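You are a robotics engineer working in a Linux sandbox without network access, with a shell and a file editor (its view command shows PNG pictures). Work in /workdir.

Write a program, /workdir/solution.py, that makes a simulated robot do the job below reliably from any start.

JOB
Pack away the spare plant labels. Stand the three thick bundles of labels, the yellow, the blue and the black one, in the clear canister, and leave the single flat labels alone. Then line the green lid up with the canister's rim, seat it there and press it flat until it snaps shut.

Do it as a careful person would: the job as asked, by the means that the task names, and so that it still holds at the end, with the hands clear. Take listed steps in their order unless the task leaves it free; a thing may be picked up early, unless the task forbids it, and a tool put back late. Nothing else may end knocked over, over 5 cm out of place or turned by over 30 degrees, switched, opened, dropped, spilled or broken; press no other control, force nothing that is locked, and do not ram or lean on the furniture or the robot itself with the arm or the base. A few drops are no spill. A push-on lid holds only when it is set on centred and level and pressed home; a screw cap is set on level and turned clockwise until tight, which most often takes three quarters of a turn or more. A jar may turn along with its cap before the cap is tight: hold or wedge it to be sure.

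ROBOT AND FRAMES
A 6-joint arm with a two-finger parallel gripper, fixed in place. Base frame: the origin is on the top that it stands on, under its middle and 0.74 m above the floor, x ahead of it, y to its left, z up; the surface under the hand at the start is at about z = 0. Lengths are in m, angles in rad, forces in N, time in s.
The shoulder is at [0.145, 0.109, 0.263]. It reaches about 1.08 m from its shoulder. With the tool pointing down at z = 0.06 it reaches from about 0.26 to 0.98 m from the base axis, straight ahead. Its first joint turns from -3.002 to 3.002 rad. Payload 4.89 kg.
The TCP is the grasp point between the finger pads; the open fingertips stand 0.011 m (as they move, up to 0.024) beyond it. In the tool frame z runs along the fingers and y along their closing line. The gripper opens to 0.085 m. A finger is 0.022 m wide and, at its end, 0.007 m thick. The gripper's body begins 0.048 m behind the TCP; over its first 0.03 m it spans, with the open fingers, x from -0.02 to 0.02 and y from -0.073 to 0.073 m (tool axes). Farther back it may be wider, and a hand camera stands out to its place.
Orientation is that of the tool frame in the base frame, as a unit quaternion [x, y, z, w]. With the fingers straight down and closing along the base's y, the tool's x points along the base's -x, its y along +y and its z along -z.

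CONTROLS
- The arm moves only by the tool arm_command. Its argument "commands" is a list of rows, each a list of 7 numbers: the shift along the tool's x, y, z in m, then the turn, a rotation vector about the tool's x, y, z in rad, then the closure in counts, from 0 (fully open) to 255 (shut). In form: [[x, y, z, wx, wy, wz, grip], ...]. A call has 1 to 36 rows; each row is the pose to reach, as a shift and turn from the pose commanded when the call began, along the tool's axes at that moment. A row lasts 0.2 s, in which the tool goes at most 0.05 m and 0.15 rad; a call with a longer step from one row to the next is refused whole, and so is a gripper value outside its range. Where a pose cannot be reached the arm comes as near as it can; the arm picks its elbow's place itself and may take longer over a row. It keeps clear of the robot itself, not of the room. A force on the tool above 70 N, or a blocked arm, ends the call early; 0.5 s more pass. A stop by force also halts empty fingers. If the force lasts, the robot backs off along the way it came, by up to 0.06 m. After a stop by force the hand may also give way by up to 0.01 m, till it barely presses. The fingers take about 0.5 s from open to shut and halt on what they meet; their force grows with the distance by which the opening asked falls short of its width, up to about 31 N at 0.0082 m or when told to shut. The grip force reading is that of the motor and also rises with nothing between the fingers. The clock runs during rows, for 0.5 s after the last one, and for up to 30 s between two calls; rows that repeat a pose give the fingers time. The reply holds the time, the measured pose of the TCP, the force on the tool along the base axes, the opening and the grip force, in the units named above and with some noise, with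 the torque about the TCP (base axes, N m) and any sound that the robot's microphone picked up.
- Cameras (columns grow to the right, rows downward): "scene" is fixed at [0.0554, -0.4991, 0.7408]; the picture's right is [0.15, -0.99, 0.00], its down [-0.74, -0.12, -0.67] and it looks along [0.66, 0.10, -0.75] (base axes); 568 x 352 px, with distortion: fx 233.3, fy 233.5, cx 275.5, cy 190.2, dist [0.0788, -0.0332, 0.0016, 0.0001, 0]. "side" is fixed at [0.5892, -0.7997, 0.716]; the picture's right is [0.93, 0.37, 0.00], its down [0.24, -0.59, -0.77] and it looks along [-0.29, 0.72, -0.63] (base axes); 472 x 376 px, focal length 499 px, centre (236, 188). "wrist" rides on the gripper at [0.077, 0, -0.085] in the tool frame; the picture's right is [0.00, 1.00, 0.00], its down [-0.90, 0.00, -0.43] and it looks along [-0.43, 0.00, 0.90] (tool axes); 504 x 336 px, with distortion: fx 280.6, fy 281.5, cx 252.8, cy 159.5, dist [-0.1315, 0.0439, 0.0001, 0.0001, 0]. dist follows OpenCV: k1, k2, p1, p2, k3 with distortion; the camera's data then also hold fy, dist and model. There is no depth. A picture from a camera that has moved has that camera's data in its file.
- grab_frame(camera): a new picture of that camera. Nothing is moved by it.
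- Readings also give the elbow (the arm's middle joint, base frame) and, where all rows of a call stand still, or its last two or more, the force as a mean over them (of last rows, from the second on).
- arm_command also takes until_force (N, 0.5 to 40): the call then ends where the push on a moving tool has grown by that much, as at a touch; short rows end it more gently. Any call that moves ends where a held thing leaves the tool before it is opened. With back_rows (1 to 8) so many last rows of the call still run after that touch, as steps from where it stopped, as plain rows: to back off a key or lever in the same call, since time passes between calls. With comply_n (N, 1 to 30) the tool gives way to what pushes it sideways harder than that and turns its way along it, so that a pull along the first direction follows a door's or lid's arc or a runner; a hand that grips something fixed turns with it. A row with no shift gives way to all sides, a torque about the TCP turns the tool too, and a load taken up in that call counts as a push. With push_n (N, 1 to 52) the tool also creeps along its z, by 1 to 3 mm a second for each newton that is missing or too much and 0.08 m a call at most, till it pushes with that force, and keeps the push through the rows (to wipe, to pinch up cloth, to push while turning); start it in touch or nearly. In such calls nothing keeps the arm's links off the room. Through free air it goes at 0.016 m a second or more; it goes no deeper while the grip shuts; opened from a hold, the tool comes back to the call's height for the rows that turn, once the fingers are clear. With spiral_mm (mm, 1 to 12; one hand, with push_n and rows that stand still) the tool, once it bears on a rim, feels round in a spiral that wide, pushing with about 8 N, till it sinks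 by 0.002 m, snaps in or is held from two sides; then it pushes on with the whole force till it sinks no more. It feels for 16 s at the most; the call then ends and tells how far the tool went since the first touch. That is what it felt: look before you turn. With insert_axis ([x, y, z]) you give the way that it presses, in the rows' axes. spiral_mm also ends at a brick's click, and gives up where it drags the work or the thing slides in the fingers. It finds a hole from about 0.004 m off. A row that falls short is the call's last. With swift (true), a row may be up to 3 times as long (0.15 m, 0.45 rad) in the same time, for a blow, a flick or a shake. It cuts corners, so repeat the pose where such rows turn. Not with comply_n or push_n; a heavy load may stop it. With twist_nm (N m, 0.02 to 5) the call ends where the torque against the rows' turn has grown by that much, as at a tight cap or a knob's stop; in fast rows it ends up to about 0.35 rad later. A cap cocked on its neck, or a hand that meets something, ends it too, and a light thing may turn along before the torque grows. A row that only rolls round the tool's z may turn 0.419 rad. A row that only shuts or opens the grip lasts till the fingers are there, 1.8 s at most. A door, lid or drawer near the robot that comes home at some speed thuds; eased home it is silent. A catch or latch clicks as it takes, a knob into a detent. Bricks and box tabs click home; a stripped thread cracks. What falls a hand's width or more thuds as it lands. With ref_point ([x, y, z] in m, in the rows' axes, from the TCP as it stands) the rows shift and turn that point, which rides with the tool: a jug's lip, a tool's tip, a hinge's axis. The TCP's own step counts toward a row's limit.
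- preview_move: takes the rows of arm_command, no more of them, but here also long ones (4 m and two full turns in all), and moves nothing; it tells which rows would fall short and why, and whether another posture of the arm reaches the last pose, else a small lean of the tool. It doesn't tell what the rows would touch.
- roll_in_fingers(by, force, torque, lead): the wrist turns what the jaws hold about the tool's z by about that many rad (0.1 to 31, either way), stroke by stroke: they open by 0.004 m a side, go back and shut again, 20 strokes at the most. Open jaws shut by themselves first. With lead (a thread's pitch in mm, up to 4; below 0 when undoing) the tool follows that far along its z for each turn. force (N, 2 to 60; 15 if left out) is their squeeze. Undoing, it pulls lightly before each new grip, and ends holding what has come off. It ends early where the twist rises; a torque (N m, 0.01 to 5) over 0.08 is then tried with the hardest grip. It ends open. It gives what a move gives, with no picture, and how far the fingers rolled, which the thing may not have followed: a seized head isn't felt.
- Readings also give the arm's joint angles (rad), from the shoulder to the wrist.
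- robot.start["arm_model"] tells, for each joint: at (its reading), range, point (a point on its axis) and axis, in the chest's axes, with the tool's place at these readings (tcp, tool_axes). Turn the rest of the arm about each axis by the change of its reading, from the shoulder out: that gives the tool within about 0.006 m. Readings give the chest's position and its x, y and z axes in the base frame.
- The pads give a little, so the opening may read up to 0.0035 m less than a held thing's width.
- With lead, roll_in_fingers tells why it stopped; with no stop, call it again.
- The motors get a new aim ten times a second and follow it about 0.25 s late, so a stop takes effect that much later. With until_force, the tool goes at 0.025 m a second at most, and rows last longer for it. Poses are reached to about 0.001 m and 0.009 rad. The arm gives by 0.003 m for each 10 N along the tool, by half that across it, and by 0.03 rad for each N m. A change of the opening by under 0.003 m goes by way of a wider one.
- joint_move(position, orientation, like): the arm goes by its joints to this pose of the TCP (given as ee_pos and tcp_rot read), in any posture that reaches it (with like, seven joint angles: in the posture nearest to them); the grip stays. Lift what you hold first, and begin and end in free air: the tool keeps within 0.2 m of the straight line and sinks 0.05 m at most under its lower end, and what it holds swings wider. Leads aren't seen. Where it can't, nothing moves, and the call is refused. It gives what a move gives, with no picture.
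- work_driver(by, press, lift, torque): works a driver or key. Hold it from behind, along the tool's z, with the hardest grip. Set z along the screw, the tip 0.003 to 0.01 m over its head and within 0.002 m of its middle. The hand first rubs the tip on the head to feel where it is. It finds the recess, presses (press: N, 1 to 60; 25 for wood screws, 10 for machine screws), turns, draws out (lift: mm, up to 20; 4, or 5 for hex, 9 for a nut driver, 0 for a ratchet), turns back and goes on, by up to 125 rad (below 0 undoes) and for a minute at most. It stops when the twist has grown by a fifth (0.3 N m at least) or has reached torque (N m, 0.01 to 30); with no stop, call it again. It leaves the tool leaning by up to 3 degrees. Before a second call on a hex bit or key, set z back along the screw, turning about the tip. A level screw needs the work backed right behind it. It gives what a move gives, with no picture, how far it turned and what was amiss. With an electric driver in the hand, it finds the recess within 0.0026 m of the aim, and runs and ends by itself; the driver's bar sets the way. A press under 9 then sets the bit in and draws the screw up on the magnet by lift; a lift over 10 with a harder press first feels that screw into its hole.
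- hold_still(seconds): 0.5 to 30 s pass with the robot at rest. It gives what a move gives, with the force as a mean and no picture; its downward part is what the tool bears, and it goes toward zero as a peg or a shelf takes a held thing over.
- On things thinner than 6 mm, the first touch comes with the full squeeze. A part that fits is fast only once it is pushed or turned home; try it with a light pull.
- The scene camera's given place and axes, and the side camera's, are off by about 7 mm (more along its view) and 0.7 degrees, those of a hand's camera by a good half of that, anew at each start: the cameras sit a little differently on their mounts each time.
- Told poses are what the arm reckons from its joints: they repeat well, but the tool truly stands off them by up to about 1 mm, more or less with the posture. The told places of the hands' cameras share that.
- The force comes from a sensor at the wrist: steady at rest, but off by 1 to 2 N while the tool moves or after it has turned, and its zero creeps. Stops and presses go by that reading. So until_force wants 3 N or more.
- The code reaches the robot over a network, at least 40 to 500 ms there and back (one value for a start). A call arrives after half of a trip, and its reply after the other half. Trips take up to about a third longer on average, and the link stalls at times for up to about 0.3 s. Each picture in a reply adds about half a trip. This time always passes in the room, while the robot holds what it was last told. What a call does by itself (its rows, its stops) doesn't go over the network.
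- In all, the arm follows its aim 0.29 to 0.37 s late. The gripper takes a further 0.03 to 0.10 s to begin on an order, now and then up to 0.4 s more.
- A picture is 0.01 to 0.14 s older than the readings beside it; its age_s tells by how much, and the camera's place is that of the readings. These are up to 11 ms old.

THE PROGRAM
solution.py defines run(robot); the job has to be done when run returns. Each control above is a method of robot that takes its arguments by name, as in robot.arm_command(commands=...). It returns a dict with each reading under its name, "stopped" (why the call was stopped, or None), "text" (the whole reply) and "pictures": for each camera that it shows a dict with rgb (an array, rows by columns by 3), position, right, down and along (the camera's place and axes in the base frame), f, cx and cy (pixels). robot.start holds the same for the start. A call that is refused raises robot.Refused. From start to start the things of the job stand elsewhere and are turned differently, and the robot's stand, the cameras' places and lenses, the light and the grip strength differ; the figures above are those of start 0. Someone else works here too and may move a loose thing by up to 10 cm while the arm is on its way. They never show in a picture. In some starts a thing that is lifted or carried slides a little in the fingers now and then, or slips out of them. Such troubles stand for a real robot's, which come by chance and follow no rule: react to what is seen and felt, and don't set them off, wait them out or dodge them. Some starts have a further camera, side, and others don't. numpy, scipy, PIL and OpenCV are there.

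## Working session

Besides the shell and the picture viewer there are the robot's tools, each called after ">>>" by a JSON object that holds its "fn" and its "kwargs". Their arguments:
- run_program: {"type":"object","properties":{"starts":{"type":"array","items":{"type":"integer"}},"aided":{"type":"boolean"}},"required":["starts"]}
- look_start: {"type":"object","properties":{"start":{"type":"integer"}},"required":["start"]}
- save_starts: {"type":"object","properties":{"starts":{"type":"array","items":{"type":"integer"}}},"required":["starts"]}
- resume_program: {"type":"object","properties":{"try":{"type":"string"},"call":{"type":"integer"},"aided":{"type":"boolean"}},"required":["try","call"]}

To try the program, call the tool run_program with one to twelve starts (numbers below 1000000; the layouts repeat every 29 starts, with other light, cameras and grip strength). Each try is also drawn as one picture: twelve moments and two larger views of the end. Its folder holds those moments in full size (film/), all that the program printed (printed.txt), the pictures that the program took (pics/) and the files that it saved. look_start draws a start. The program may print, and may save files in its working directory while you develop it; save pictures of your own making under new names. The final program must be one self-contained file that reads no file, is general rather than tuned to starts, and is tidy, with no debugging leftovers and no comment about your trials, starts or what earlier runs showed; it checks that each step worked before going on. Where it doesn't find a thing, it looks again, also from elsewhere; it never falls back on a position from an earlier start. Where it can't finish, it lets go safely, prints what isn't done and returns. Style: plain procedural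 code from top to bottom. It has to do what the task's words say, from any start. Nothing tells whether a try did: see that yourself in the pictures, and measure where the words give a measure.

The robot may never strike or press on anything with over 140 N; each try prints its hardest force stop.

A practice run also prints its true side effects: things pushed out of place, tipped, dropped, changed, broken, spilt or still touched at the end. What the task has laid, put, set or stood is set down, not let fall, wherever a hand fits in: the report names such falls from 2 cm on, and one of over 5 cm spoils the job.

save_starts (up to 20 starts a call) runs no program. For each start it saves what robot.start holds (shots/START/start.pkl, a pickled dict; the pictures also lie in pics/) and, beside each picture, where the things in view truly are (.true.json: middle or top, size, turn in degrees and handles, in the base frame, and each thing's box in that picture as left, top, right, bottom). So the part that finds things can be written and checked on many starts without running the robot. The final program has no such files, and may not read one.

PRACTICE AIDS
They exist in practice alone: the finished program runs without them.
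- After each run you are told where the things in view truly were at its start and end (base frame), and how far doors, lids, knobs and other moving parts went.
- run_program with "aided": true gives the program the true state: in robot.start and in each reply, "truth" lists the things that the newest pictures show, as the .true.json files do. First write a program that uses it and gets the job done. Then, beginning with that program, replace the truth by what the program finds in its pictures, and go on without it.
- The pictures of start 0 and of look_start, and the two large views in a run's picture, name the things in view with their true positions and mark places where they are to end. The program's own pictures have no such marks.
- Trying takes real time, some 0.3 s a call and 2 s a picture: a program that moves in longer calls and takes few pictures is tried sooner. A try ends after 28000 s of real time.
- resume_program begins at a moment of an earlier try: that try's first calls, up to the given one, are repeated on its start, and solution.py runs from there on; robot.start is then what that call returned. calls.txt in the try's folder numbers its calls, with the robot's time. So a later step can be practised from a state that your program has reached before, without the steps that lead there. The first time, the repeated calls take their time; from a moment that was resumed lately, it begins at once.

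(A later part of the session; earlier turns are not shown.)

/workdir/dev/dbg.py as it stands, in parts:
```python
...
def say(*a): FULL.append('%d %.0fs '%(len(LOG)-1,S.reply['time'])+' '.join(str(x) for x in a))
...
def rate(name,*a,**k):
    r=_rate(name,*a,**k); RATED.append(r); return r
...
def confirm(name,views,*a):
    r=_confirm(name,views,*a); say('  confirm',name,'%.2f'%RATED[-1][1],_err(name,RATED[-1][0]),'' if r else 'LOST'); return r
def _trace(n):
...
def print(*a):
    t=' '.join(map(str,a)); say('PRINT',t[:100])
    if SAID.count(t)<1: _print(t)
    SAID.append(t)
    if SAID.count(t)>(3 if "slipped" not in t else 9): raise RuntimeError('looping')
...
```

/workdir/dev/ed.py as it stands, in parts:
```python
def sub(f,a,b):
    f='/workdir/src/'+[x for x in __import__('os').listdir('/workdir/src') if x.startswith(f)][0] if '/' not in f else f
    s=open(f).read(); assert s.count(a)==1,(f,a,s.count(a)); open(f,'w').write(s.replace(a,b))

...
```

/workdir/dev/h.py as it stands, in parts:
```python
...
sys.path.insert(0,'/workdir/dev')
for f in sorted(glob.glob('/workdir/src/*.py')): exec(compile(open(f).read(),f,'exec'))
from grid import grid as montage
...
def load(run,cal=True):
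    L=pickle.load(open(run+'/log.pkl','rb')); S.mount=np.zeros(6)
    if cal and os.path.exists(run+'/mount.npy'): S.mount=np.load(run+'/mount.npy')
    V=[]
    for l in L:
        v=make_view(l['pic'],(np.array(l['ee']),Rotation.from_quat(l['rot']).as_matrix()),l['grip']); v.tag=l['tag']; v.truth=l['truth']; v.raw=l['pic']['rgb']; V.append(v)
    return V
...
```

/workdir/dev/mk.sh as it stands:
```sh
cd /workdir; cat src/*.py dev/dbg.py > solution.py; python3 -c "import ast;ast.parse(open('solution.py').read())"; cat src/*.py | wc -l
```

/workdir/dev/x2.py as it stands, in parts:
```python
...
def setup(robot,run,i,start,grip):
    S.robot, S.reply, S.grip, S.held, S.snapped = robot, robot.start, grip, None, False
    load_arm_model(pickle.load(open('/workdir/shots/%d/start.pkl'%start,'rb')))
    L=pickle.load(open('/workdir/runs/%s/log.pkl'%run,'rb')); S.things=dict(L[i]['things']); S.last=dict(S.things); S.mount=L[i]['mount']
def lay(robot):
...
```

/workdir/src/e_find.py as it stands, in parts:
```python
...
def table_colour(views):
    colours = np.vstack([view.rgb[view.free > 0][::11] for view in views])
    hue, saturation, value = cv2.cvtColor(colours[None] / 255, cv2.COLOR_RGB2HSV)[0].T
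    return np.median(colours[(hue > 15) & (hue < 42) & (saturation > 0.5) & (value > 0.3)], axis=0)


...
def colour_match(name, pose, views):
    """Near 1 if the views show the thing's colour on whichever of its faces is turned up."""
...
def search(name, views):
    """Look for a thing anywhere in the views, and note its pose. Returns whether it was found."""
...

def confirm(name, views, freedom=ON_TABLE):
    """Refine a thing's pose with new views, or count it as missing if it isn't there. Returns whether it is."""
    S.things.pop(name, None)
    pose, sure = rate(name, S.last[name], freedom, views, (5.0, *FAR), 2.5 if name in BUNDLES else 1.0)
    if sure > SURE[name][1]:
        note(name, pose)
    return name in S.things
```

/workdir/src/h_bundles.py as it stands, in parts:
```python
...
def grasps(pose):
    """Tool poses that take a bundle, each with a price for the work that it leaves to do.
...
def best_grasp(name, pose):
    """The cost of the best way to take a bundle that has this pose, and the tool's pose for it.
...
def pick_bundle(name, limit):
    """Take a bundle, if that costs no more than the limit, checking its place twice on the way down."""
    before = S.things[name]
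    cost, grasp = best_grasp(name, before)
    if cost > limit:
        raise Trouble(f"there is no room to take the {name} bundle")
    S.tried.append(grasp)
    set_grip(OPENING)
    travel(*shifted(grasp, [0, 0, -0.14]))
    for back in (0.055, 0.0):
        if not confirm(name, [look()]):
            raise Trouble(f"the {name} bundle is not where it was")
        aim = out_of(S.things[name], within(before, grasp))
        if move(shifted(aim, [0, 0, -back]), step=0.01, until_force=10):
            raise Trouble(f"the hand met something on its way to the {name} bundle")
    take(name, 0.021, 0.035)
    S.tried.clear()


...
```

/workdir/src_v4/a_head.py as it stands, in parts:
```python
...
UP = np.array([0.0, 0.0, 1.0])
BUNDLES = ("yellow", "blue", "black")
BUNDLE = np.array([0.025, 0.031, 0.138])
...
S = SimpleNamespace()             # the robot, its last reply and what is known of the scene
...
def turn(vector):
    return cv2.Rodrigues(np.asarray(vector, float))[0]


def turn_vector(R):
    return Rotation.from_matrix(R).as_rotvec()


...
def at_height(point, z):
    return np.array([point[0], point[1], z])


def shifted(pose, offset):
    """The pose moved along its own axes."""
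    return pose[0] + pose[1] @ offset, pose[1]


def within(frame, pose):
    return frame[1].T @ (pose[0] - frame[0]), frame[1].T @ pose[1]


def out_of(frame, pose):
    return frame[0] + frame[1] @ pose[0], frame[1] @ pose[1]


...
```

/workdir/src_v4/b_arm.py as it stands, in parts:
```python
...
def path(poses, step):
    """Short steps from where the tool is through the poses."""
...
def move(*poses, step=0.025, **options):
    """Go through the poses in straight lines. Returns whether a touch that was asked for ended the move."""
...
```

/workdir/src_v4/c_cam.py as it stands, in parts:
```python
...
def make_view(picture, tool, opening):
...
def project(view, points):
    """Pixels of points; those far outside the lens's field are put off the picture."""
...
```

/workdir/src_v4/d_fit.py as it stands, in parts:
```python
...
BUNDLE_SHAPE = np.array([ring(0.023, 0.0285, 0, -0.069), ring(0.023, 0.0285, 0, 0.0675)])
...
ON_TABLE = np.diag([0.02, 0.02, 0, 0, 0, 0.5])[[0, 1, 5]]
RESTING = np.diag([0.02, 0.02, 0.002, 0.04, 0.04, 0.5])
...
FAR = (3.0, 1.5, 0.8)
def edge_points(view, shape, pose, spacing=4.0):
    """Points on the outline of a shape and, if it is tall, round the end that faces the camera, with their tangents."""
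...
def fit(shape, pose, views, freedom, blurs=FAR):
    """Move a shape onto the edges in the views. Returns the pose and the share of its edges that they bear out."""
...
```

>>> {"fn": "run_program", "kwargs": {"starts": [1035,1012,1027], "aided": true}}

```text
start 1035: the program ran to its end; ended at 601 s after 319 calls; force stops 0; side effects: none; picture: runs/092_start1035/film.png
truly, at the start (base frame, m): bundle of plant labels middle [0.718, -0.162, 0.069], turned -65.0 degrees; label canister middle [0.324, -0.542, 0.092], turned -58.0 degrees; bundle of plant labels middle [0.285, -0.23, 0.069], turned -8.0 degrees; bundle of plant labels middle [0.31, -0.18, 0.069], turned -6.0 degrees; soil block middle [0.115, -0.618, 0.026], turned 131.0 degrees; soil block middle [0.078, -0.649, 0.026], turned 131.0 degrees; soil block middle [0.154, -0.663, 0.026], turned 130.0 degrees
truly, at the end (base frame, m): bundle of plant labels middle [0.348, -0.527, 0.073], turned -147.0 degrees; label canister middle [0.324, -0.542, 0.092], turned -58.0 degrees; bundle of plant labels middle [0.325, -0.542, 0.073], turned 32.0 degrees; bundle of plant labels middle [0.299, -0.559, 0.073], turned 33.0 degrees; canister lid middle [0.324, -0.542, 0.179], turned 123.0 degrees; garden marker middle [0.487, -0.567, 0.009], turned 131.0 degrees; soil block middle [0.154, -0.663, 0.026], turned 130.0 degrees; soil block middle [0.189, -0.703, 0.026], turned 132.0 degrees; soil block middle [0.115, -0.618, 0.026], turned 131.0 degrees; soil block middle [0.225, -0.744, 0.026], turned 131.0 degrees; marker cap middle [0.528, -0.532, 0.01], turned 131.0 degrees; seed packet middle [0.441, -0.715, 0.02], turned 140.0 degrees; soil block middle [0.117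, -0.694, 0.026], turned 132.0 degrees; soil block middle [0.153, -0.735, 0.026], turned 131.0 degrees; seed packet middle [0.382, -0.758, 0.003], turned 79.0 degrees; soil block middle [0.078, -0.649, 0.026], turned 131.0 degrees
truly, parts that move: plant mister trigger turns from 0 (shut) to 20 (open) degrees: -0 at the start, -0 to -0 on the way, -0 at the end
the yellow bundle slipped out
Done: the three bundles stand in the canister, and its lid has snapped shut.

start 1012: the program ran to its end; ended at 268 s after 151 calls; force stops 0; side effects: none; picture: runs/092_start1012/film.png
truly, at the start (base frame, m): bundle of plant labels middle [0.653, -0.159, 0.069], turned -45.0 degrees; label canister middle [0.289, -0.469, 0.092], turned 99.0 degrees; bundle of plant labels middle [0.359, -0.322, 0.069], turned 54.0 degrees; bundle of plant labels middle [0.409, -0.119, 0.069], turned -179.0 degrees; plant mister trigger middle [0.894, -0.278, 0.18], turned to -0.0 degrees (shut 0.0, open 20.0); wooden dibber middle [0.56, -0.373, 0.007], turned -141.0 degrees; sponge middle [0.739, -0.371, 0.016]; plant label middle [0.433, -0.22, 0.001], turned 133.0 degrees; plant label middle [0.454, -0.194, 0.001], turned 138.0 degrees; plant mister middle [0.866, -0.265, 0.112], turned 155.0 degrees; plant label middle [0.413, -0.246, 0.001], turned 140.0 degrees; plant label middle [0.392, -0.272, 0.001], turned 133.0 degrees
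truly, at the end (base frame, m): bundle of plant labels middle [0.699, -0.207, 0.013], turned 132.0 degrees; label canister middle [0.289, -0.469, 0.092], turned 99.0 degrees; bundle of plant labels middle [0.359, -0.322, 0.069], turned 54.0 degrees; bundle of plant labels middle [0.409, -0.119, 0.069], turned -179.0 degrees; canister lid middle [0.594, -0.042, 0.014], turned 135.0 degrees; plant mister middle [0.866, -0.265, 0.112], turned 155.0 degrees; plant mister trigger middle [0.894, -0.278, 0.18], turned to -0.0 degrees (shut 0.0, open 20.0); plant label middle [0.454, -0.194, 0.001], turned 138.0 degrees; sponge middle [0.739, -0.371, 0.016]; wooden dibber middle [0.56, -0.373, 0.007], turned -141.0 degrees; plant label middle [0.433, -0.22, 0.001], turned 133.0 degrees; plant label middle [0.413, -0.246, 0.001], turned 140.0 degrees; plant label middle [0.392, -0.272, 0.001], turned 133.0 degrees; marker cap middle [0.528, -0.532, 0.01], turned 131.0 degrees
truly, parts that move: plant mister trigger turns from 0 (shut) to 20 (open) degrees: -0 at the start, -0 to -0 on the way, -0 at the end
the yellow bundle slipped out
the yellow bundle is not where it was
r('looping')
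                                                       ^^^^^^^^^^^^^^^^^^^^^^^^^^^^^
RuntimeError: looping

start 1027: the program ran to its end; ended at 592 s after 320 calls; force stops 0; side effects: none; picture: runs/092_start1027/film.png
truly, at the start (base frame, m): bundle of plant labels middle [0.613, -0.141, 0.069], turned 144.0 degrees; label canister middle [0.609, -0.252, 0.092], turned -154.0 degrees; bundle of plant labels middle [0.3, -0.176, 0.069], turned 154.0 degrees; bundle of plant labels middle [0.348, -0.093, 0.069], turned -41.0 degrees
truly, at the end (base frame, m): bundle of plant labels middle [0.624, -0.281, 0.073], turned 115.0 degrees; label canister middle [0.61, -0.252, 0.092], turned -154.0 degrees; bundle of plant labels middle [0.611, -0.252, 0.073], turned 116.0 degrees; bundle of plant labels middle [0.597, -0.225, 0.073], turned 116.0 degrees; canister lid middle [0.61, -0.252, 0.179], turned -154.0 degrees; garden marker middle [0.745, -0.257, 0.009], turned 176.0 degrees; marker cap middle [0.749, -0.203, 0.01], turned 176.0 degrees; wooden dibber middle [0.66, -0.067, 0.007], turned -97.0 degrees; plant label middle [0.47, -0.115, 0.001], turned 178.0 degrees; plant label middle [0.466, -0.082, 0.001], turned -175.0 degrees; seed packet middle [0.817, -0.394, 0.02], turned -175.0 degrees
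truly, parts that move: soil blocker plunger slides from 0 (shut) to 53 (open) mm: -0 at the start, -0 to -0 on the way, -0 at the end; seed packet flap turns from 0 (shut) to 180 (open) degrees: 0 at the start, 0 to 0 on the way, 0 at the end
the blue bundle slipped out
Done: the three bundles stand in the canister, and its lid has snapped shut.
```

```bash
cd /workdir && cat runs/092_start1012/trace.txt | cut -c1-170; echo; grep -E "TROUBLE|LOST|pick_b|stand_on|put_in|search" runs/092_start1035/trace.txt | cut -c1-150
```

```text
-1 0s take_stock
13 58s   search canister 14 True 0.73/0.32 [ 0.289 -0.47   0.092] e[ 0 -1  0] y0.6 t0/0
13 58s   search lid 14 True 0.84/0.10 [ 0.593 -0.044  0.014] 
16 93s   confirm lid 0.84 e[-1 -2 -1] y0.4 t0/0 
16 93s   confirm canister 0.74 e[ 0 -1  0] y1.0 t0/0 
16 93s   search yellow 17 True 0.80/0.37 [ 0.652 -0.16   0.069] e[-1 -1  0] y-3.0 t0/0
16 93s   search blue 17 True 0.81/0.49 [ 0.408 -0.12   0.069] e[-1 -1  0] y0.3 t0/0
16 93s   search black 17 True 0.85/0.29 [ 0.359 -0.323  0.069] e[ 0 -1  0] y-0.6 t0/0
16 93s pick_bundle yellow 14
17 120s   confirm yellow 0.85 e[-1 -1  0] y0.3 t0/0 
18 126s   confirm yellow 0.71 e[ 0 -1  0] y0.6 t0/0 
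18 132s put_in_canister
18 134s   TROUBLE the yellow bundle slipped out
18 134s PRINT the yellow bundle slipped out
21 156s   confirm lid 0.85 e[-2 -1 -1] y0.2 t0/0 
21 156s   search yellow 3 True 0.81/0.50 [ 0.697 -0.207  0.017] e[-2  0  4] y89.8 t89/90
21 156s   confirm blue 0.83 e[-1 -1  0] y1.5 t0/0 
21 156s pick_bundle yellow 14
22 164s   confirm yellow 0.50 e[-5 -1  4] y-90.0 t89/90 LOST
22 164s   TROUBLE the yellow bundle is not where it was
22 164s PRINT the yellow bundle is not where it was
25 191s   confirm lid 0.86 e[-2 -1 -1] y-0.2 t0/0 
25 191s   search yellow 3 True 0.75/0.35 [ 0.697 -0.207  0.017] e[-2  0  4] y89.8 t89/90
25 191s   confirm blue 0.84 e[-1 -1  0] y0.8 t0/0 
25 191s pick_bundle yellow 14
26 203s   confirm yellow 0.50 e[-6  1  4] y89.9 t89/90 LOST
26 203s   TROUBLE the yellow bundle is not where it was
26 203s PRINT the yellow bundle is not where it was
29 224s   confirm lid 0.85 e[-2 -1 -1] y-0.1 t0/0 
29 224s   search yellow 3 True 0.72/0.32 [ 0.697 -0.207  0.016] e[-2  0  3] y89.7 t89/90
29 224s   confirm blue 0.84 e[-1 -1  0] y1.0 t0/0 
29 224s pick_bundle yellow 14
30 232s   confirm yellow 0.52 e[ 0 -6  3] y89.7 t89/90 LOST
30 232s   TROUBLE the yellow bundle is not where it was
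30 232s PRINT the yellow bundle is not where it was
33 259s   confirm lid 0.86 e[-2 -1 -1] y-0.0 t0/0 
33 259s   search yellow 3 True 0.75/0.36 [ 0.697 -0.207  0.017] e[-2  0  4] y89.7 t89/90
33 259s   confirm blue 0.85 e[-1 -1  0] y1.0 t0/0 
33 259s pick_bundle yellow 14
34 268s   confirm yellow 0.51 e[-5 -1  4] y89.9 t89/90 LOST
34 268s   TROUBLE the yellow bundle is not where it was
34 268s PRINT the yellow bundle is not where it was
34 268s Traceback (most recent call last):
  File "solution.py", line 1443, in attempt
    return step(*arguments)
  File "solution.py", line 1100, in pack
    pick_bundle(name, limit)
    ~~~~~~~~~~~^^^^^^^^^^^^^
  File "solution.py", line 1517, in g
    try: r=f(*a,**k)
           ~^^^^^^^^
  File "solution.py", line 1006, in pick_bundle
    raise Trouble(f"the {name} bundle is not where it was")
<run_path>.Trouble: the yellow bundle is not where it was

During handling of the above exception, another exception occurred:

Traceback (most recent call last):
  File "solution.py", line 1536, in run
    try: _run(robot)
         ~~~~^^^^^^^
  File "solution.py", line 1472, in run
    persist(pack, name, limit)
    ~~~~~~~^^^^^^^^^^^^^^^^^^^
  File "solution.py", line 1454, in persist
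    result = attempt(step, *arguments)
  File "solution.py", line 1445, in attempt
    print(trouble)
    ~~~~~^^^^^^^^^
  File "solution.py", line 1533, in print
    if SAID.count(t)>(3 if "slipped" not in t else 9): raise RuntimeError('looping')
                                                       ^^^^^^^^^^^^^^^^^^^^^^^^^^^^^
RuntimeError: looping


13 46s   search canister 14 True 0.74/0.33 [ 0.324 -0.542  0.092] e[0 0 0] y-0.0 t0/0
13 46s   search lid 14 True 0.84/0.09 [ 0.594 -0.043  0.014] 
16 81s   search yellow 17 True 0.85/0.31 [ 0.717 -0.162  0.069] e[-1  0  0] y0.7 t0/0
16 81s   search blue 17 True 0.76/0.49 [ 0.31  -0.18   0.069] e[0 0 0] y-0.6 t0/0
16 81s   search black 17 True 0.76/0.34 [ 0.286 -0.23   0.069] e[1 0 0] y-0.6 t0/0
16 81s pick_bundle yellow 14
18 119s put_in_canister
18 122s   TROUBLE the yellow bundle slipped out
21 138s   search yellow 3 True 0.80/0.40 [ 0.717 -0.163  0.069] e[0 0 0] y0.5 t0/0
21 138s pick_bundle yellow 14
23 161s put_in_canister
23 165s   TROUBLE the yellow bundle slipped out
26 180s   search yellow 3 True 0.79/0.36 [ 0.715 -0.162  0.069] e[ 0 -1  0] y-0.6 t0/0
26 180s pick_bundle yellow 14
28 202s put_in_canister
30 231s pick_bundle blue 14
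32 251s stand_on_table
35 283s   search blue 3 True 0.86/0.35 [ 0.331 -0.326  0.069] e[0 0 0] y-0.3 t0/0
35 283s pick_bundle blue 14
37 303s put_in_canister
39 328s pick_bundle black 14
41 349s put_in_canister
```

```bash
cd /workdir && cat dev/t47.py | head -40; cat > dev/t50.py <<'EOF'
import pickle,sys,numpy as np,cv2
src=''.join(open('/workdir/src/'+f).read() for f in sorted(__import__('os').listdir('/workdir/src')) if f.endswith('.py'))
exec(src)
L=pickle.load(open('/workdir/runs/%s/log.pkl'%sys.argv[1],'rb'))
name=sys.argv[2]; ims=[]
def V(e): return make_view(e['pic'],(np.array(e['ee']),Rotation.from_quat(e['rot']).as_matrix()),e['grip'])
S.mount=L[-1]['mount']; S.wood=table_colour([V(e) for e in L[:14]]); S.held=None
for k in map(int,sys.argv[3:]):
    e=L[k]; v=V(e); S.things=dict(e['things']); S.last=dict(S.things)
    p0=S.things[name]
    pose,sup=fit(BUNDLE_SHAPE,p0,[v],ON_TABLE,(5.0,*FAR))
    pose2,sup2=fit(BUNDLE_SHAPE,p0,[v],RESTING,(5.0,*FAR))
    print(k,'sup',round(sup,2),round(sup2,2),'col',round(colour_match(name,pose,[v]),2),np.round(pose[0],3),np.round(pose[1][2],2),np.round(pose2[0],3),np.round(pose2[1][2],2))
    im=cv2.resize(e['pic']['rgb'][...,::-1].copy(),None,fx=2,fy=2,interpolation=cv2.INTER_CUBIC)
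    pts,_=edge_points(v,BUNDLE_SHAPE,pose)
    for x,y in project(v,pts): cv2.circle(im,(int(2*x+.5),int(2*y+.5)),1,(0,0,255),-1)
    ims.append(im)
cv2.imwrite('/workdir/out/t50.png',np.vstack(ims))
EOF
python3 dev/t50.py 092_start1012 yellow 22 30
```

```text
src=open('/workdir/dev/t43.py').read(); exec(src[:src.index("P=pics(")])
P=pics('/workdir/runs/091_start1035'); S.things={}; S.held=None
V=[view(d,.085) for d in P[1:18]]
S.wood=table_colour(V[:14]); calibrate(V[:14]); calibrate(V); map_table(V); review(V); map_clutter(V); S.first_views,S.first=V,dict(S.things)
print(S.wood, S.wood*TINTS['blue'])
def sh(t,p): print(t,np.round(p[0],4),'up',np.round(p[1][2],2),end=' ')
for ks,cs in (((42,56),(56,)),((57,60),(60,61,62)),((63,66),(66,)),((67,70),(70,)),((75,78),(78,)),((79,82),(82,83))):
    W=[view(d,.046) for d in P[ks[0]:ks[1]]]; S.things.pop('blue',None)
    if not search('blue',W): print('none'); continue
    p0=S.things['blue']; sh('found',p0); print('cost %.1f'%best_grasp('blue',p0)[0])
    for c in cs:
        v=view(P[c],.046); p,s=fit(BUNDLE_SHAPE,p0,[v],ON_TABLE,(5.,*FAR)); p2,s2=fit(BUNDLE_SHAPE,p0,[v],RESTING,(5.,*FAR))
        print('   ',c,'support %.2f resting %.2f'%(s,s2),'colour %.2f'%colour_match('blue',p,[v]),np.round(sample(v.rgb,project(v,p[0][None]+[0.03,0,0.012]))[0]),np.round(1000*(p[0]-p0[0])),np.round(1000*(p2[0]-p0[0])))
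note('yellow',(np.array([.351,-.527,.073]),row_frame()[1])); note('black',(np.array([.297,-.56,.073]),row_frame()[1]))
for k in (75,79,84):
    W=[view(d,.046) for d in P[k:k+3]]; review(W); print(k,list(S.things))
22 sup 0.5 0.5 col 0.8 [ 0.694 -0.208  0.017] [0.05 1.   0.  ] [ 0.694 -0.208  0.017] [ 0.05  1.   -0.01]
30 sup 0.52 0.53 col 0.79 [ 0.699 -0.213  0.016] [0.01 1.   0.01] [ 0.699 -0.213  0.016] [0.01 1.   0.  ]
```

View /workdir/out/t50.png

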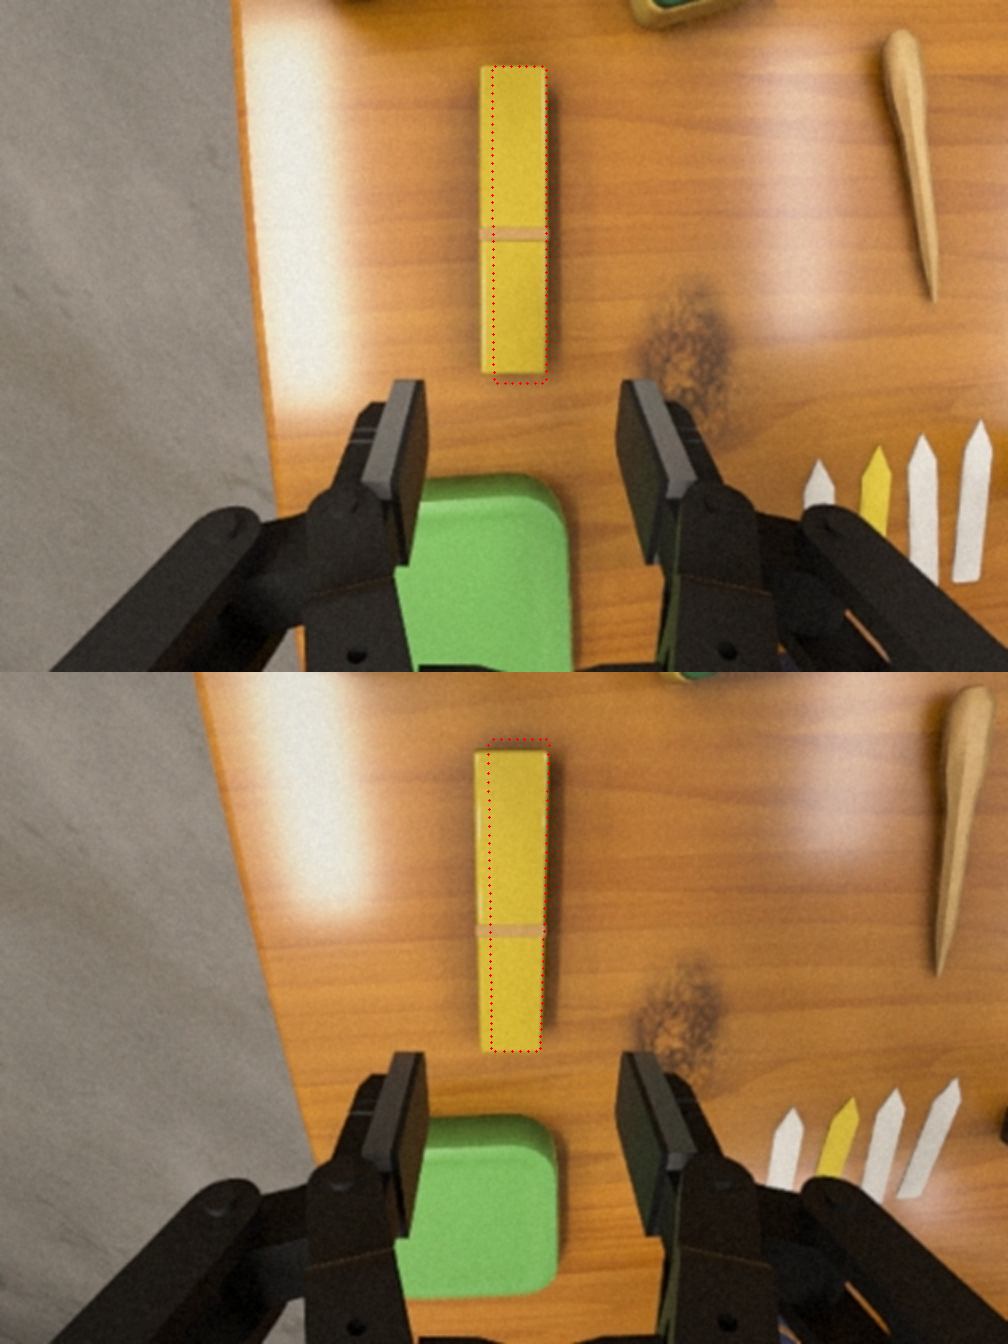

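```bash
cd /workdir && cat > dev/t51.py <<'EOF'
import pickle,sys,glob,numpy as np,cv2,os
src=''.join(open('/workdir/src/'+f).read() for f in sorted(os.listdir('/workdir/src')) if f.endswith('.py'))
exec(src)
def V(e): return make_view(e['pic'],(np.array(e['ee']),Rotation.from_quat(e['rot']).as_matrix()),e['grip'])
def rolled(pose):
    R=pose[1]@turn(UP*np.pi/2)
    return at_height(pose[0],BUNDLE[np.argmax(np.abs(R[2]))]/2),R
import re
for d in sorted(glob.glob('/workdir/runs/0[6-9]*')):
    if not os.path.exists(d+'/log.pkl') or not os.path.exists(d+'/trace.txt'): continue
    T=open(d+'/trace.txt').read().splitlines()
    hits=[(int(l.split()[0]),l.split()[3],l) for l in T if re.search(r'confirm (yellow|blue|black) .* t(8\d|90)/(8\d|90)',l)]
    if not hits: continue
    L=pickle.load(open(d+'/log.pkl','rb'))
    if 'mount' not in L[-1]: continue
    S.mount=L[-1]['mount']; S.wood=table_colour([V(e) for e in L[:14]]); S.held=None
    for k,name,l in hits:
        e=L[k]
        if e['tag']!='pick_bundle' or name not in e['things']: continue
        v=V(e); S.things=dict(e['things']); S.last=dict(S.things); p0=S.things[name]
        t=min([t for t in e['truth'] if 'bundle' in t['name']],key=lambda t:np.linalg.norm(t['centre']-p0[0]))
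        out=[]
        for g in (p0,rolled(p0)):
            pose,sup=fit(BUNDLE_SHAPE,g,[v],ON_TABLE,(5.0,*FAR))
            out.append('%s z%.0f sup %.2f col %.2f e%s'%('wide' if abs(g[1][2,0])>.7 else 'narr',1000*g[0][2],sup,colour_match(name,pose,[v]),np.round(1000*(pose[0]-t['centre']))[:2]))
        print(d[-13:],k,name,'true z%.1f'%(1000*t['centre'][2]),'|',' | '.join(out))
EOF
python3 dev/t51.py
```

```text
s/064_start15 27 yellow true z13.0 | narr z18 sup 0.31 col 0.58 e[ 2. -2.] | wide z12 sup 0.75 col 0.57 e[ 1. -0.]
s/064_start15 31 yellow true z13.0 | wide z13 sup 0.73 col 0.94 e[2. 0.] | narr z16 sup 0.49 col 0.87 e[-1. -1.]
s/064_start15 32 yellow true z13.0 | wide z13 sup 0.75 col 0.65 e[2. 0.] | narr z16 sup 0.49 col 0.57 e[-2.  1.]
s/064_start15 40 blue true z13.0 | wide z13 sup 0.74 col 1.00 e[ 1. -0.] | narr z16 sup 0.45 col 1.00 e[ 2. -4.]
s/064_start15 41 blue true z13.0 | wide z13 sup 0.76 col 1.00 e[ 1. -1.] | narr z16 sup 0.47 col 1.00 e[-0. -4.]
s/064_start15 54 black true z16.0 | narr z15 sup 0.78 col 1.00 e[ 2. -1.] | wide z12 sup 0.56 col 1.00 e[-0.  1.]
s/064_start15 55 black true z16.0 | narr z15 sup 0.73 col 1.00 e[ 2. -1.] | wide z12 sup 0.56 col 1.00 e[-1. -1.]
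s/064_start16 22 yellow true z16.0 | narr z14 sup 0.79 col 1.00 e[1. 1.] | wide z12 sup 0.61 col 1.00 e[-1. -0.]
s/064_start16 23 yellow true z16.0 | narr z14 sup 0.54 col 1.00 e[ 1. -0.] | wide z12 sup 0.53 col 1.00 e[-1. -2.]
s/064_start16 27 yellow true z16.0 | narr z14 sup 0.67 col 1.00 e[-2. -5.] | wide z12 sup 0.39 col 1.00 e[-1.  2.]
s/064_start16 28 yellow true z16.0 | narr z14 sup 0.72 col 1.00 e[0. 1.] | wide z12 sup 0.29 col 1.00 e[ -2. -10.]
s/065_start25 41 yellow true z13.0 | wide z11 sup 0.72 col 0.67 e[1. 1.] | narr z16 sup 0.46 col 0.62 e[2. 7.]
s/065_start25 42 yellow true z13.0 | wide z11 sup 0.64 col 0.19 e[0. 1.] | narr z16 sup 0.41 col 0.13 e[6. 4.]
s/065_start25 46 yellow true z13.0 | wide z13 sup 0.80 col 1.00 e[1. 0.] | narr z16 sup 0.47 col 1.00 e[-0.  3.]
s/065_start25 47 yellow true z13.0 | wide z13 sup 0.77 col 1.00 e[1. 1.] | narr z16 sup 0.44 col 1.00 e[5. 1.]
s/065_start25 69 black true z16.0 | narr z16 sup 0.76 col 1.00 e[-1.  1.] | wide z12 sup 0.48 col 1.00 e[-3. -1.]
s/065_start25 70 black true z16.0 | narr z16 sup 0.77 col 1.00 e[-0.  1.] | wide z12 sup 0.37 col 1.00 e[-0.  1.]
s/065_start25 74 black true z13.0 | wide z11 sup 0.71 col 1.00 e[1. 1.] | narr z16 sup 0.32 col 1.00 e[ 4. -1.]
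s/065_start25 75 black true z13.0 | wide z11 sup 0.70 col 1.00 e[1. 1.] | narr z16 sup 0.43 col 1.00 e[ 4. -0.]
ns/066_start2 22 yellow true z16.0 | narr z15 sup 0.84 col 1.00 e[-1. -0.] | wide z12 sup 0.63 col 1.00 e[-4. -1.]
ns/066_start2 23 yellow true z16.0 | narr z15 sup 0.76 col 1.00 e[-1.  0.] | wide z12 sup 0.59 col 1.00 e[-3. -1.]
ns/066_start6 22 yellow true z16.0 | narr z15 sup 0.81 col 1.00 e[0. 2.] | wide z12 sup 0.41 col 1.00 e[-2.  3.]
ns/066_start6 23 yellow true z16.0 | narr z15 sup 0.75 col 1.00 e[0. 1.] | wide z12 sup 0.29 col 1.00 e[0. 1.]
ns/066_start6 27 yellow true z13.0 | wide z13 sup 0.61 col 0.31 e[-4. -8.] | narr z16 sup 0.41 col 0.34 e[-4. -8.]
ns/066_start6 31 yellow true z13.0 | wide z12 sup 0.70 col 0.87 e[0. 1.] | narr z16 sup 0.36 col 0.88 e[-2. -1.]
ns/066_start6 32 yellow true z13.0 | wide z12 sup 0.57 col 0.86 e[-3. -7.] | narr z16 sup 0.33 col 0.95 e[-4. -6.]
ns/066_start6 40 blue true z13.0 | wide z11 sup 0.70 col 0.68 e[-0.  1.] | narr z16 sup 0.48 col 0.70 e[1. 4.]
ns/066_start6 41 blue true z13.0 | wide z11 sup 0.66 col 0.77 e[-0.  1.] | narr z16 sup 0.51 col 0.75 e[-2. -1.]
s/074_start13 26 blue true z16.0 | narr z15 sup 0.81 col 1.00 e[-1.  1.] | wide z12 sup 0.57 col 1.00 e[-4.  1.]
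s/074_start13 27 blue true z16.0 | narr z15 sup 0.77 col 1.00 e[-1.  1.] | wide z12 sup 0.56 col 1.00 e[-4.  1.]
s/074_start13 40 black true z13.0 | wide z12 sup 0.77 col 1.00 e[-0.  1.] | narr z16 sup 0.49 col 1.00 e[3. 4.]
s/074_start13 41 black true z13.0 | wide z12 sup 0.79 col 0.82 e[-1.  1.] | narr z16 sup 0.38 col 0.90 e[-1.  1.]
s/074_start13 45 black true z13.0 | wide z12 sup 0.70 col 1.00 e[-1.  1.] | narr z16 sup 0.49 col 1.00 e[ 0. -2.]
s/074_start13 46 black true z13.0 | wide z12 sup 0.20 col 0.03 e[60. 11.] | narr z16 sup 0.20 col 0.04 e[65. 12.]
s/074_start13 50 black true z13.0 | wide z11 sup 0.78 col 1.00 e[-0.  1.] | narr z16 sup 0.44 col 1.00 e[3. 4.]
s/074_start13 51 black true z13.0 | wide z11 sup 0.61 col 0.52 e[-1.  1.] | narr z16 sup 0.36 col 0.73 e[-2.  0.]
s/074_start13 55 black true z13.0 | wide z11 sup 0.75 col 0.84 e[1. 0.] | narr z16 sup 0.43 col 0.84 e[ 2. -1.]
s/074_start13 56 black true z13.0 | wide z11 sup 0.67 col 1.00 e[-1. -0.] | narr z16 sup 0.35 col 1.00 e[-0.  1.]
s/074_start13 60 black true z13.0 | wide z11 sup 0.74 col 1.00 e[-1.  2.] | narr z16 sup 0.35 col 1.00 e[-1.  4.]
s/074_start13 61 black true z13.0 | wide z11 sup 0.73 col 1.00 e[-1.  2.] | narr z16 sup 0.41 col 1.00 e[-3.  5.]
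s/074_start17 30 black true z16.0 | narr z15 sup 0.83 col 1.00 e[-2.  1.] | wide z12 sup 0.51 col 1.00 e[-1.  3.]
s/074_start17 31 black true z16.0 | narr z15 sup 0.75 col 1.00 e[-1.  1.] | wide z12 sup 0.32 col 1.00 e[-1.  1.]
s/074_start17 35 black true z16.0 | narr z17 sup 0.86 col 1.00 e[-0. -1.] | wide z12 sup 0.47 col 1.00 e[-3.  2.]
s/074_start17 36 black true z16.0 | narr z17 sup 0.80 col 1.00 e[-0. -0.] | wide z12 sup 0.37 col 1.00 e[-3. -0.]
/076_start107 40 blue true z13.0 | wide z11 sup 0.74 col 1.00 e[-0.  2.] | narr z16 sup 0.45 col 1.00 e[-2. -0.]
/076_start107 41 blue true z13.0 | wide z11 sup 0.64 col 0.92 e[-0.  2.] | narr z16 sup 0.50 col 0.92 e[-3.  1.]
/076_start107 50 blue true z14.0 | wide z12 sup 0.77 col 0.87 e[0. 1.] | narr z16 sup 0.52 col 0.89 e[5. 4.]
/076_start107 51 blue true z14.0 | wide z12 sup 0.69 col 0.81 e[1. 2.] | narr z16 sup 0.35 col 0.77 e[5. 1.]
084_start1012 26 blue true z17.0 | narr z16 sup 0.85 col 1.00 e[ 1. -2.] | wide z12 sup 0.42 col 1.00 e[ 0. -3.]
084_start1012 27 blue true z17.0 | narr z16 sup 0.78 col 1.00 e[ 1. -7.] | wide z12 sup 0.40 col 1.00 e[ 1. -2.]
084_start1012 31 blue true z17.0 | narr z16 sup 0.82 col 1.00 e[ 0. -2.] | wide z12 sup 0.50 col 1.00 e[-2. -3.]
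084_start1012 32 blue true z17.0 | narr z16 sup 0.79 col 1.00 e[ 0. -7.] | wide z12 sup 0.36 col 1.00 e[-2. -2.]
089_start1012 41 yellow true z13.0 | wide z11 sup 0.69 col 0.53 e[-1.  0.] | narr z16 sup 0.46 col 0.51 e[-2. -3.]
089_start1012 45 yellow true z13.0 | wide z13 sup 0.76 col 1.00 e[-0. -0.] | narr z16 sup 0.49 col 0.95 e[-3. -2.]
089_start1012 46 yellow true z13.0 | wide z13 sup 0.82 col 0.85 e[-0. -0.] | narr z16 sup 0.53 col 0.89 e[-0. -4.]
092_start1012 22 yellow true z13.0 | narr z17 sup 0.50 col 0.80 e[-5. -1.] | wide z12 sup 0.82 col 0.83 e[-1. -2.]
092_start1012 26 yellow true z13.0 | narr z17 sup 0.50 col 0.93 e[-6.  1.] | wide z12 sup 0.74 col 0.93 e[-0. -2.]
092_start1012 30 yellow true z13.0 | narr z16 sup 0.52 col 0.79 e[-0. -6.] | wide z12 sup 0.77 col 0.83 e[-1. -1.]
092_start1012 34 yellow true z13.0 | narr z17 sup 0.51 col 0.96 e[-5. -1.] | wide z12 sup 0.74 col 1.00 e[-1. -2.]
092_start1027 31 blue true z13.0 | wide z13 sup 0.72 col 1.00 e[0. 0.] | narr z16 sup 0.32 col 1.00 e[ 2. -3.]
092_start1027 32 blue true z13.0 | wide z13 sup 0.74 col 0.89 e[ 1. -0.] | narr z16 sup 0.45 col 0.93 e[4. 1.]
```

```bash
cd /workdir && python3 - <<'EOF'
exec(open('dev/ed.py').read())
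sub('e_','''def confirm(name, views, freedom=ON_TABLE):''','''def either_roll(name, pose):
    """The pose and, for a lying bundle, the one with its other side down: from afar they look alike."""
    if name not in BUNDLES or abs(pose[1][2, 2]) > 0.2:
        return [pose]
    R = pose[1] @ turn(UP * np.pi / 2)
    return [pose, (at_height(pose[0], BUNDLE[np.argmax(np.abs(R[2]))] / 2), R)]


def confirm(name, views, freedom=ON_TABLE):''')
sub('e_','''    pose, sure = rate(name, S.last[name], freedom, views, (5.0, *FAR), 2.5 if name in BUNDLES else 1.0)
''','''    pose, sure = max((rate(name, guess, freedom, views, (5.0, *FAR), 2.5 if name in BUNDLES else 1.0)
                      for guess in either_roll(name, S.last[name])), key=second)
''')
sub('h_','''    before = S.things[name]
    cost, grasp = best_grasp(name, before)
''','''    def change(option):
        p, R = within(grasp, option[0])
        return np.linalg.norm(p) + 0.1 * np.linalg.norm(turn_vector(R))

    cost, grasp = best_grasp(name, S.things[name])
''')
sub('h_','''        aim = out_of(S.things[name], within(before, grasp))
        if move(shifted(aim, [0, 0, -back])''','''        grasp = min(grasps(S.things[name]), key=change)[0]
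        if move(shifted(grasp, [0, 0, -back])''')
sub('dev/dbg.py','''    r=_confirm(name,views,*a); say(''','''    del RATED[:]; r=_confirm(name,views,*a); RATED.sort(key=second); say(''')
EOF
sed -n 52,78p src/h_bundles.py; sh dev/mk.sh
```

```text
    return min(options, key=first, default=(np.inf, None))


def pick_bundle(name, limit):
    """Take a bundle, if that costs no more than the limit, checking its place twice on the way down."""
    def change(option):
        p, R = within(grasp, option[0])
        return np.linalg.norm(p) + 0.1 * np.linalg.norm(turn_vector(R))

    cost, grasp = best_grasp(name, S.things[name])
    if cost > limit:
        raise Trouble(f"there is no room to take the {name} bundle")
    S.tried.append(grasp)
    set_grip(OPENING)
    travel(*shifted(grasp, [0, 0, -0.14]))
    for back in (0.055, 0.0):
        if not confirm(name, [look()]):
            raise Trouble(f"the {name} bundle is not where it was")
        grasp = min(grasps(S.things[name]), key=change)[0]
        if move(shifted(grasp, [0, 0, -back]), step=0.01, until_force=10):
            raise Trouble(f"the hand met something on its way to the {name} bundle")
    take(name, 0.021, 0.035)
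    S.tried.clear()


def fits_canister():
    return abs(S.hold[1][1, 1]) > 0.95 and abs(S.hold[1][2, 2]) > 0.99
1491
```

>>> {"fn": "run_program", "kwargs": {"starts": [1012,15,25,6,13], "aided": true}}

```text
start 1012: the program ran to its end; ended at 632 s after 323 calls; force stops 0; side effects: none; picture: runs/093_start1012/film.png
truly, at the start (base frame, m): bundle of plant labels middle [0.653, -0.159, 0.069], turned -45.0 degrees; label canister middle [0.289, -0.469, 0.092], turned 99.0 degrees; bundle of plant labels middle [0.359, -0.322, 0.069], turned 54.0 degrees; bundle of plant labels middle [0.409, -0.119, 0.069], turned -179.0 degrees; plant mister trigger middle [0.894, -0.278, 0.18], turned to -0.0 degrees (shut 0.0, open 20.0); wooden dibber middle [0.56, -0.373, 0.007], turned -141.0 degrees; sponge middle [0.739, -0.371, 0.016]; plant label middle [0.433, -0.22, 0.001], turned 133.0 degrees; plant label middle [0.454, -0.194, 0.001], turned 138.0 degrees; plant mister middle [0.866, -0.265, 0.112], turned 155.0 degrees; plant label middle [0.413, -0.246, 0.001], turned 140.0 degrees; plant label middle [0.392, -0.272, 0.001], turned 133.0 degrees
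truly, at the end (base frame, m): bundle of plant labels middle [0.32, -0.464, 0.073], turned -169.0 degrees; label canister middle [0.289, -0.47, 0.092], turned 100.0 degrees; bundle of plant labels middle [0.289, -0.47, 0.073], turned 10.0 degrees; bundle of plant labels middle [0.259, -0.476, 0.073], turned -170.0 degrees; canister lid middle [0.289, -0.47, 0.179], turned 101.0 degrees; seed packet middle [0.129, -0.395, 0.001], turned -49.0 degrees; soil block middle [0.115, -0.618, 0.026], turned 131.0 degrees; soil block middle [0.154, -0.663, 0.026], turned 130.0 degrees; garden marker middle [0.487, -0.567, 0.009], turned 131.0 degrees; soil block middle [0.189, -0.703, 0.026], turned 132.0 degrees; plant label middle [0.392, -0.272, 0.001], turned 133.0 degrees; marker cap middle [0.528, -0.532, 0.01], turned 131.0 degrees; soil block middle [0.078, -0.649, 0.026], turned 131.0 degrees
truly, parts that move: plant mister trigger turns from 0 (shut) to 20 (open) degrees: -0 at the start, -0 to -0 on the way, -0 at the end
the yellow bundle slipped out
the blue bundle slipped out
Done: the three bundles stand in the canister, and its lid has snapped shut.

start 15: the program ran to its end; ended at 695 s after 403 calls; force stops 0; side effects: none; picture: runs/093_start15/film.png
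truly, at the start (base frame, m): bundle of plant labels middle [0.455, -0.091, 0.069], turned 151.0 degrees; label canister middle [0.45, -0.435, 0.092], turned 26.0 degrees; bundle of plant labels middle [0.31, -0.267, 0.069], turned -28.0 degrees; bundle of plant labels middle [0.571, -0.221, 0.069], turned -10.0 degrees
truly, at the end (base frame, m): bundle of plant labels middle [0.435, -0.338, 0.013], turned -157.0 degrees; label canister middle [0.451, -0.435, 0.092], turned 26.0 degrees; bundle of plant labels middle [0.311, -0.267, 0.069], turned -28.0 degrees; bundle of plant labels middle [0.571, -0.221, 0.069], turned -10.0 degrees
truly, parts that move: plant mister trigger turns from 0 (shut) to 20 (open) degrees: -0 at the start, -0 to -0 on the way, -0 at the end; soil blocker plunger slides from 0 (shut) to 53 (open) mm: -0 at the start, -0 to -0 on the way, -0 at the end
the yellow bundle slipped out
the yellow bundle is not where it was
there is no room to take the yellow bundle
r('looping')
                                                       ^^^^^^^^^^^^^^^^^^^^^^^^^^^^^
RuntimeError: looping

start 25: the program ran to its end; ended at 838 s after 415 calls; force stops 0; side effects: none; picture: runs/093_start25/film.png
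truly, at the start (base frame, m): bundle of plant labels middle [0.408, -0.385, 0.069], turned -164.0 degrees; label canister middle [0.363, -0.545, 0.092], turned -129.0 degrees; bundle of plant labels middle [0.243, -0.335, 0.069], turned 47.0 degrees; bundle of plant labels middle [0.44, -0.045, 0.069], turned -113.0 degrees; soil block middle [0.079, -0.653, 0.026], turned 131.0 degrees; soil block middle [0.043, -0.684, 0.026], turned 131.0 degrees; seed packet middle [0.094, -0.431, 0.001], turned -49.0 degrees
truly, at the end (base frame, m): bundle of plant labels middle [0.387, -0.562, 0.073], turned 141.0 degrees; label canister middle [0.363, -0.546, 0.092], turned -129.0 degrees; bundle of plant labels middle [0.364, -0.546, 0.073], turned 141.0 degrees; bundle of plant labels middle [0.34, -0.527, 0.073], turned 142.0 degrees; canister lid middle [0.363, -0.546, 0.179], turned -128.0 degrees; garden marker middle [0.452, -0.602, 0.009], turned 131.0 degrees; seed packet middle [0.405, -0.75, 0.02], turned 140.0 degrees; wooden dibber middle [0.525, -0.408, 0.007], turned -141.0 degrees; plant label middle [0.357, -0.308, 0.001], turned 133.0 degrees
truly, parts that move: plant mister trigger turns from 0 (shut) to 20 (open) degrees: -0 at the start, -0 to -0 on the way, -0 at the end
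the black bundle slipped out
Done: the three bundles stand in the canister, and its lid has snapped shut.

start 6: the program ran to its end; ended at 628 s after 292 calls; force stops 0; side effects: none; picture: runs/093_start6/film.png
truly, at the start (base frame, m): bundle of plant labels middle [0.664, 0.02, 0.069], turned 60.0 degrees; label canister middle [0.643, -0.403, 0.092], turned 96.0 degrees; bundle of plant labels middle [0.505, -0.194, 0.069], turned 22.0 degrees; bundle of plant labels middle [0.297, -0.255, 0.013], turned 170.0 degrees
truly, at the end (base frame, m): bundle of plant labels middle [0.674, -0.403, 0.073], turned 5.0 degrees; label canister middle [0.644, -0.404, 0.092], turned 95.0 degrees; bundle of plant labels middle [0.643, -0.404, 0.073], turned 6.0 degrees; bundle of plant labels middle [0.613, -0.407, 0.073], turned -174.0 degrees; canister lid middle [0.644, -0.404, 0.179], turned -86.0 degrees; soil block middle [0.631, -0.564, 0.026], turned 176.0 degrees; soil block middle [0.685, -0.568, 0.026], turned 176.0 degrees; soil block middle [0.578, -0.56, 0.026], turned 175.0 degrees; soil block middle [0.518, -0.556, 0.026], turned 176.0 degrees; garden marker middle [0.745, -0.257, 0.009], turned 176.0 degrees; seed packet middle [0.817, -0.394, 0.02], turned -175.0 degrees; soil block middle [0.627, -0.612, 0.026], turned 176.0 degrees; soil block middle [0.68, -0.616, 0.026], turned 177.0 degrees; soil block middle [0.573, -0.608, 0.026], turned 177.0 degrees; seed packet middle [0.806, -0.466, 0.003], turned 124.0 degrees; seed packet middle [0.84, -0.44, 0.005], turned -174.0 degrees
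truly, parts that move: soil blocker plunger slides from 0 (shut) to 53 (open) mm: -0 at the start, -0 to -0 on the way, -0 at the end; plant mister trigger turns from 0 (shut) to 20 (open) degrees: -0 at the start, -0 to -0 on the way, -0 at the end
the blue bundle slipped out
Done: the three bundles stand in the canister, and its lid has snapped shut.

start 13: the program ran to its end; ended at 499 s after 289 calls; force stops 0; side effects: none; picture: runs/093_start13/film.png
truly, at the start (base frame, m): bundle of plant labels middle [0.55, -0.344, 0.069], turned 91.0 degrees; label canister middle [0.279, -0.41, 0.092], turned 39.0 degrees; bundle of plant labels middle [0.154, -0.273, 0.069], turned 29.0 degrees; bundle of plant labels middle [0.405, -0.136, 0.069], turned 64.0 degrees; canister lid middle [0.523, -0.113, 0.014], turned 135.0 degrees
truly, at the end (base frame, m): bundle of plant labels middle [0.298, -0.435, 0.073], turned 129.0 degrees; label canister middle [0.279, -0.411, 0.092], turned 39.0 degrees; bundle of plant labels middle [0.278, -0.412, 0.073], turned 129.0 degrees; bundle of plant labels middle [0.259, -0.387, 0.073], turned -51.0 degrees; canister lid middle [0.279, -0.411, 0.179], turned 39.0 degrees; plant label middle [0.322, -0.343, 0.001], turned 133.0 degrees; plant label middle [0.342, -0.317, 0.001], turned 140.0 degrees; plant label middle [0.363, -0.291, 0.001], turned 133.0 degrees; plant label middle [0.383, -0.264, 0.001], turned 138.0 degrees; wooden dibber middle [0.49, -0.443, 0.007], turned -141.0 degrees; seed packet middle [0.059, -0.466, 0.001], turned -49.0 degrees
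truly, parts that move: plant mister trigger turns from 0 (shut) to 20 (open) degrees: -0 at the start, -0 to -0 on the way, -0 at the end
the yellow bundle slipped out
the black bundle slipped out
Done: the three bundles stand in the canister, and its lid has snapped shut.
```

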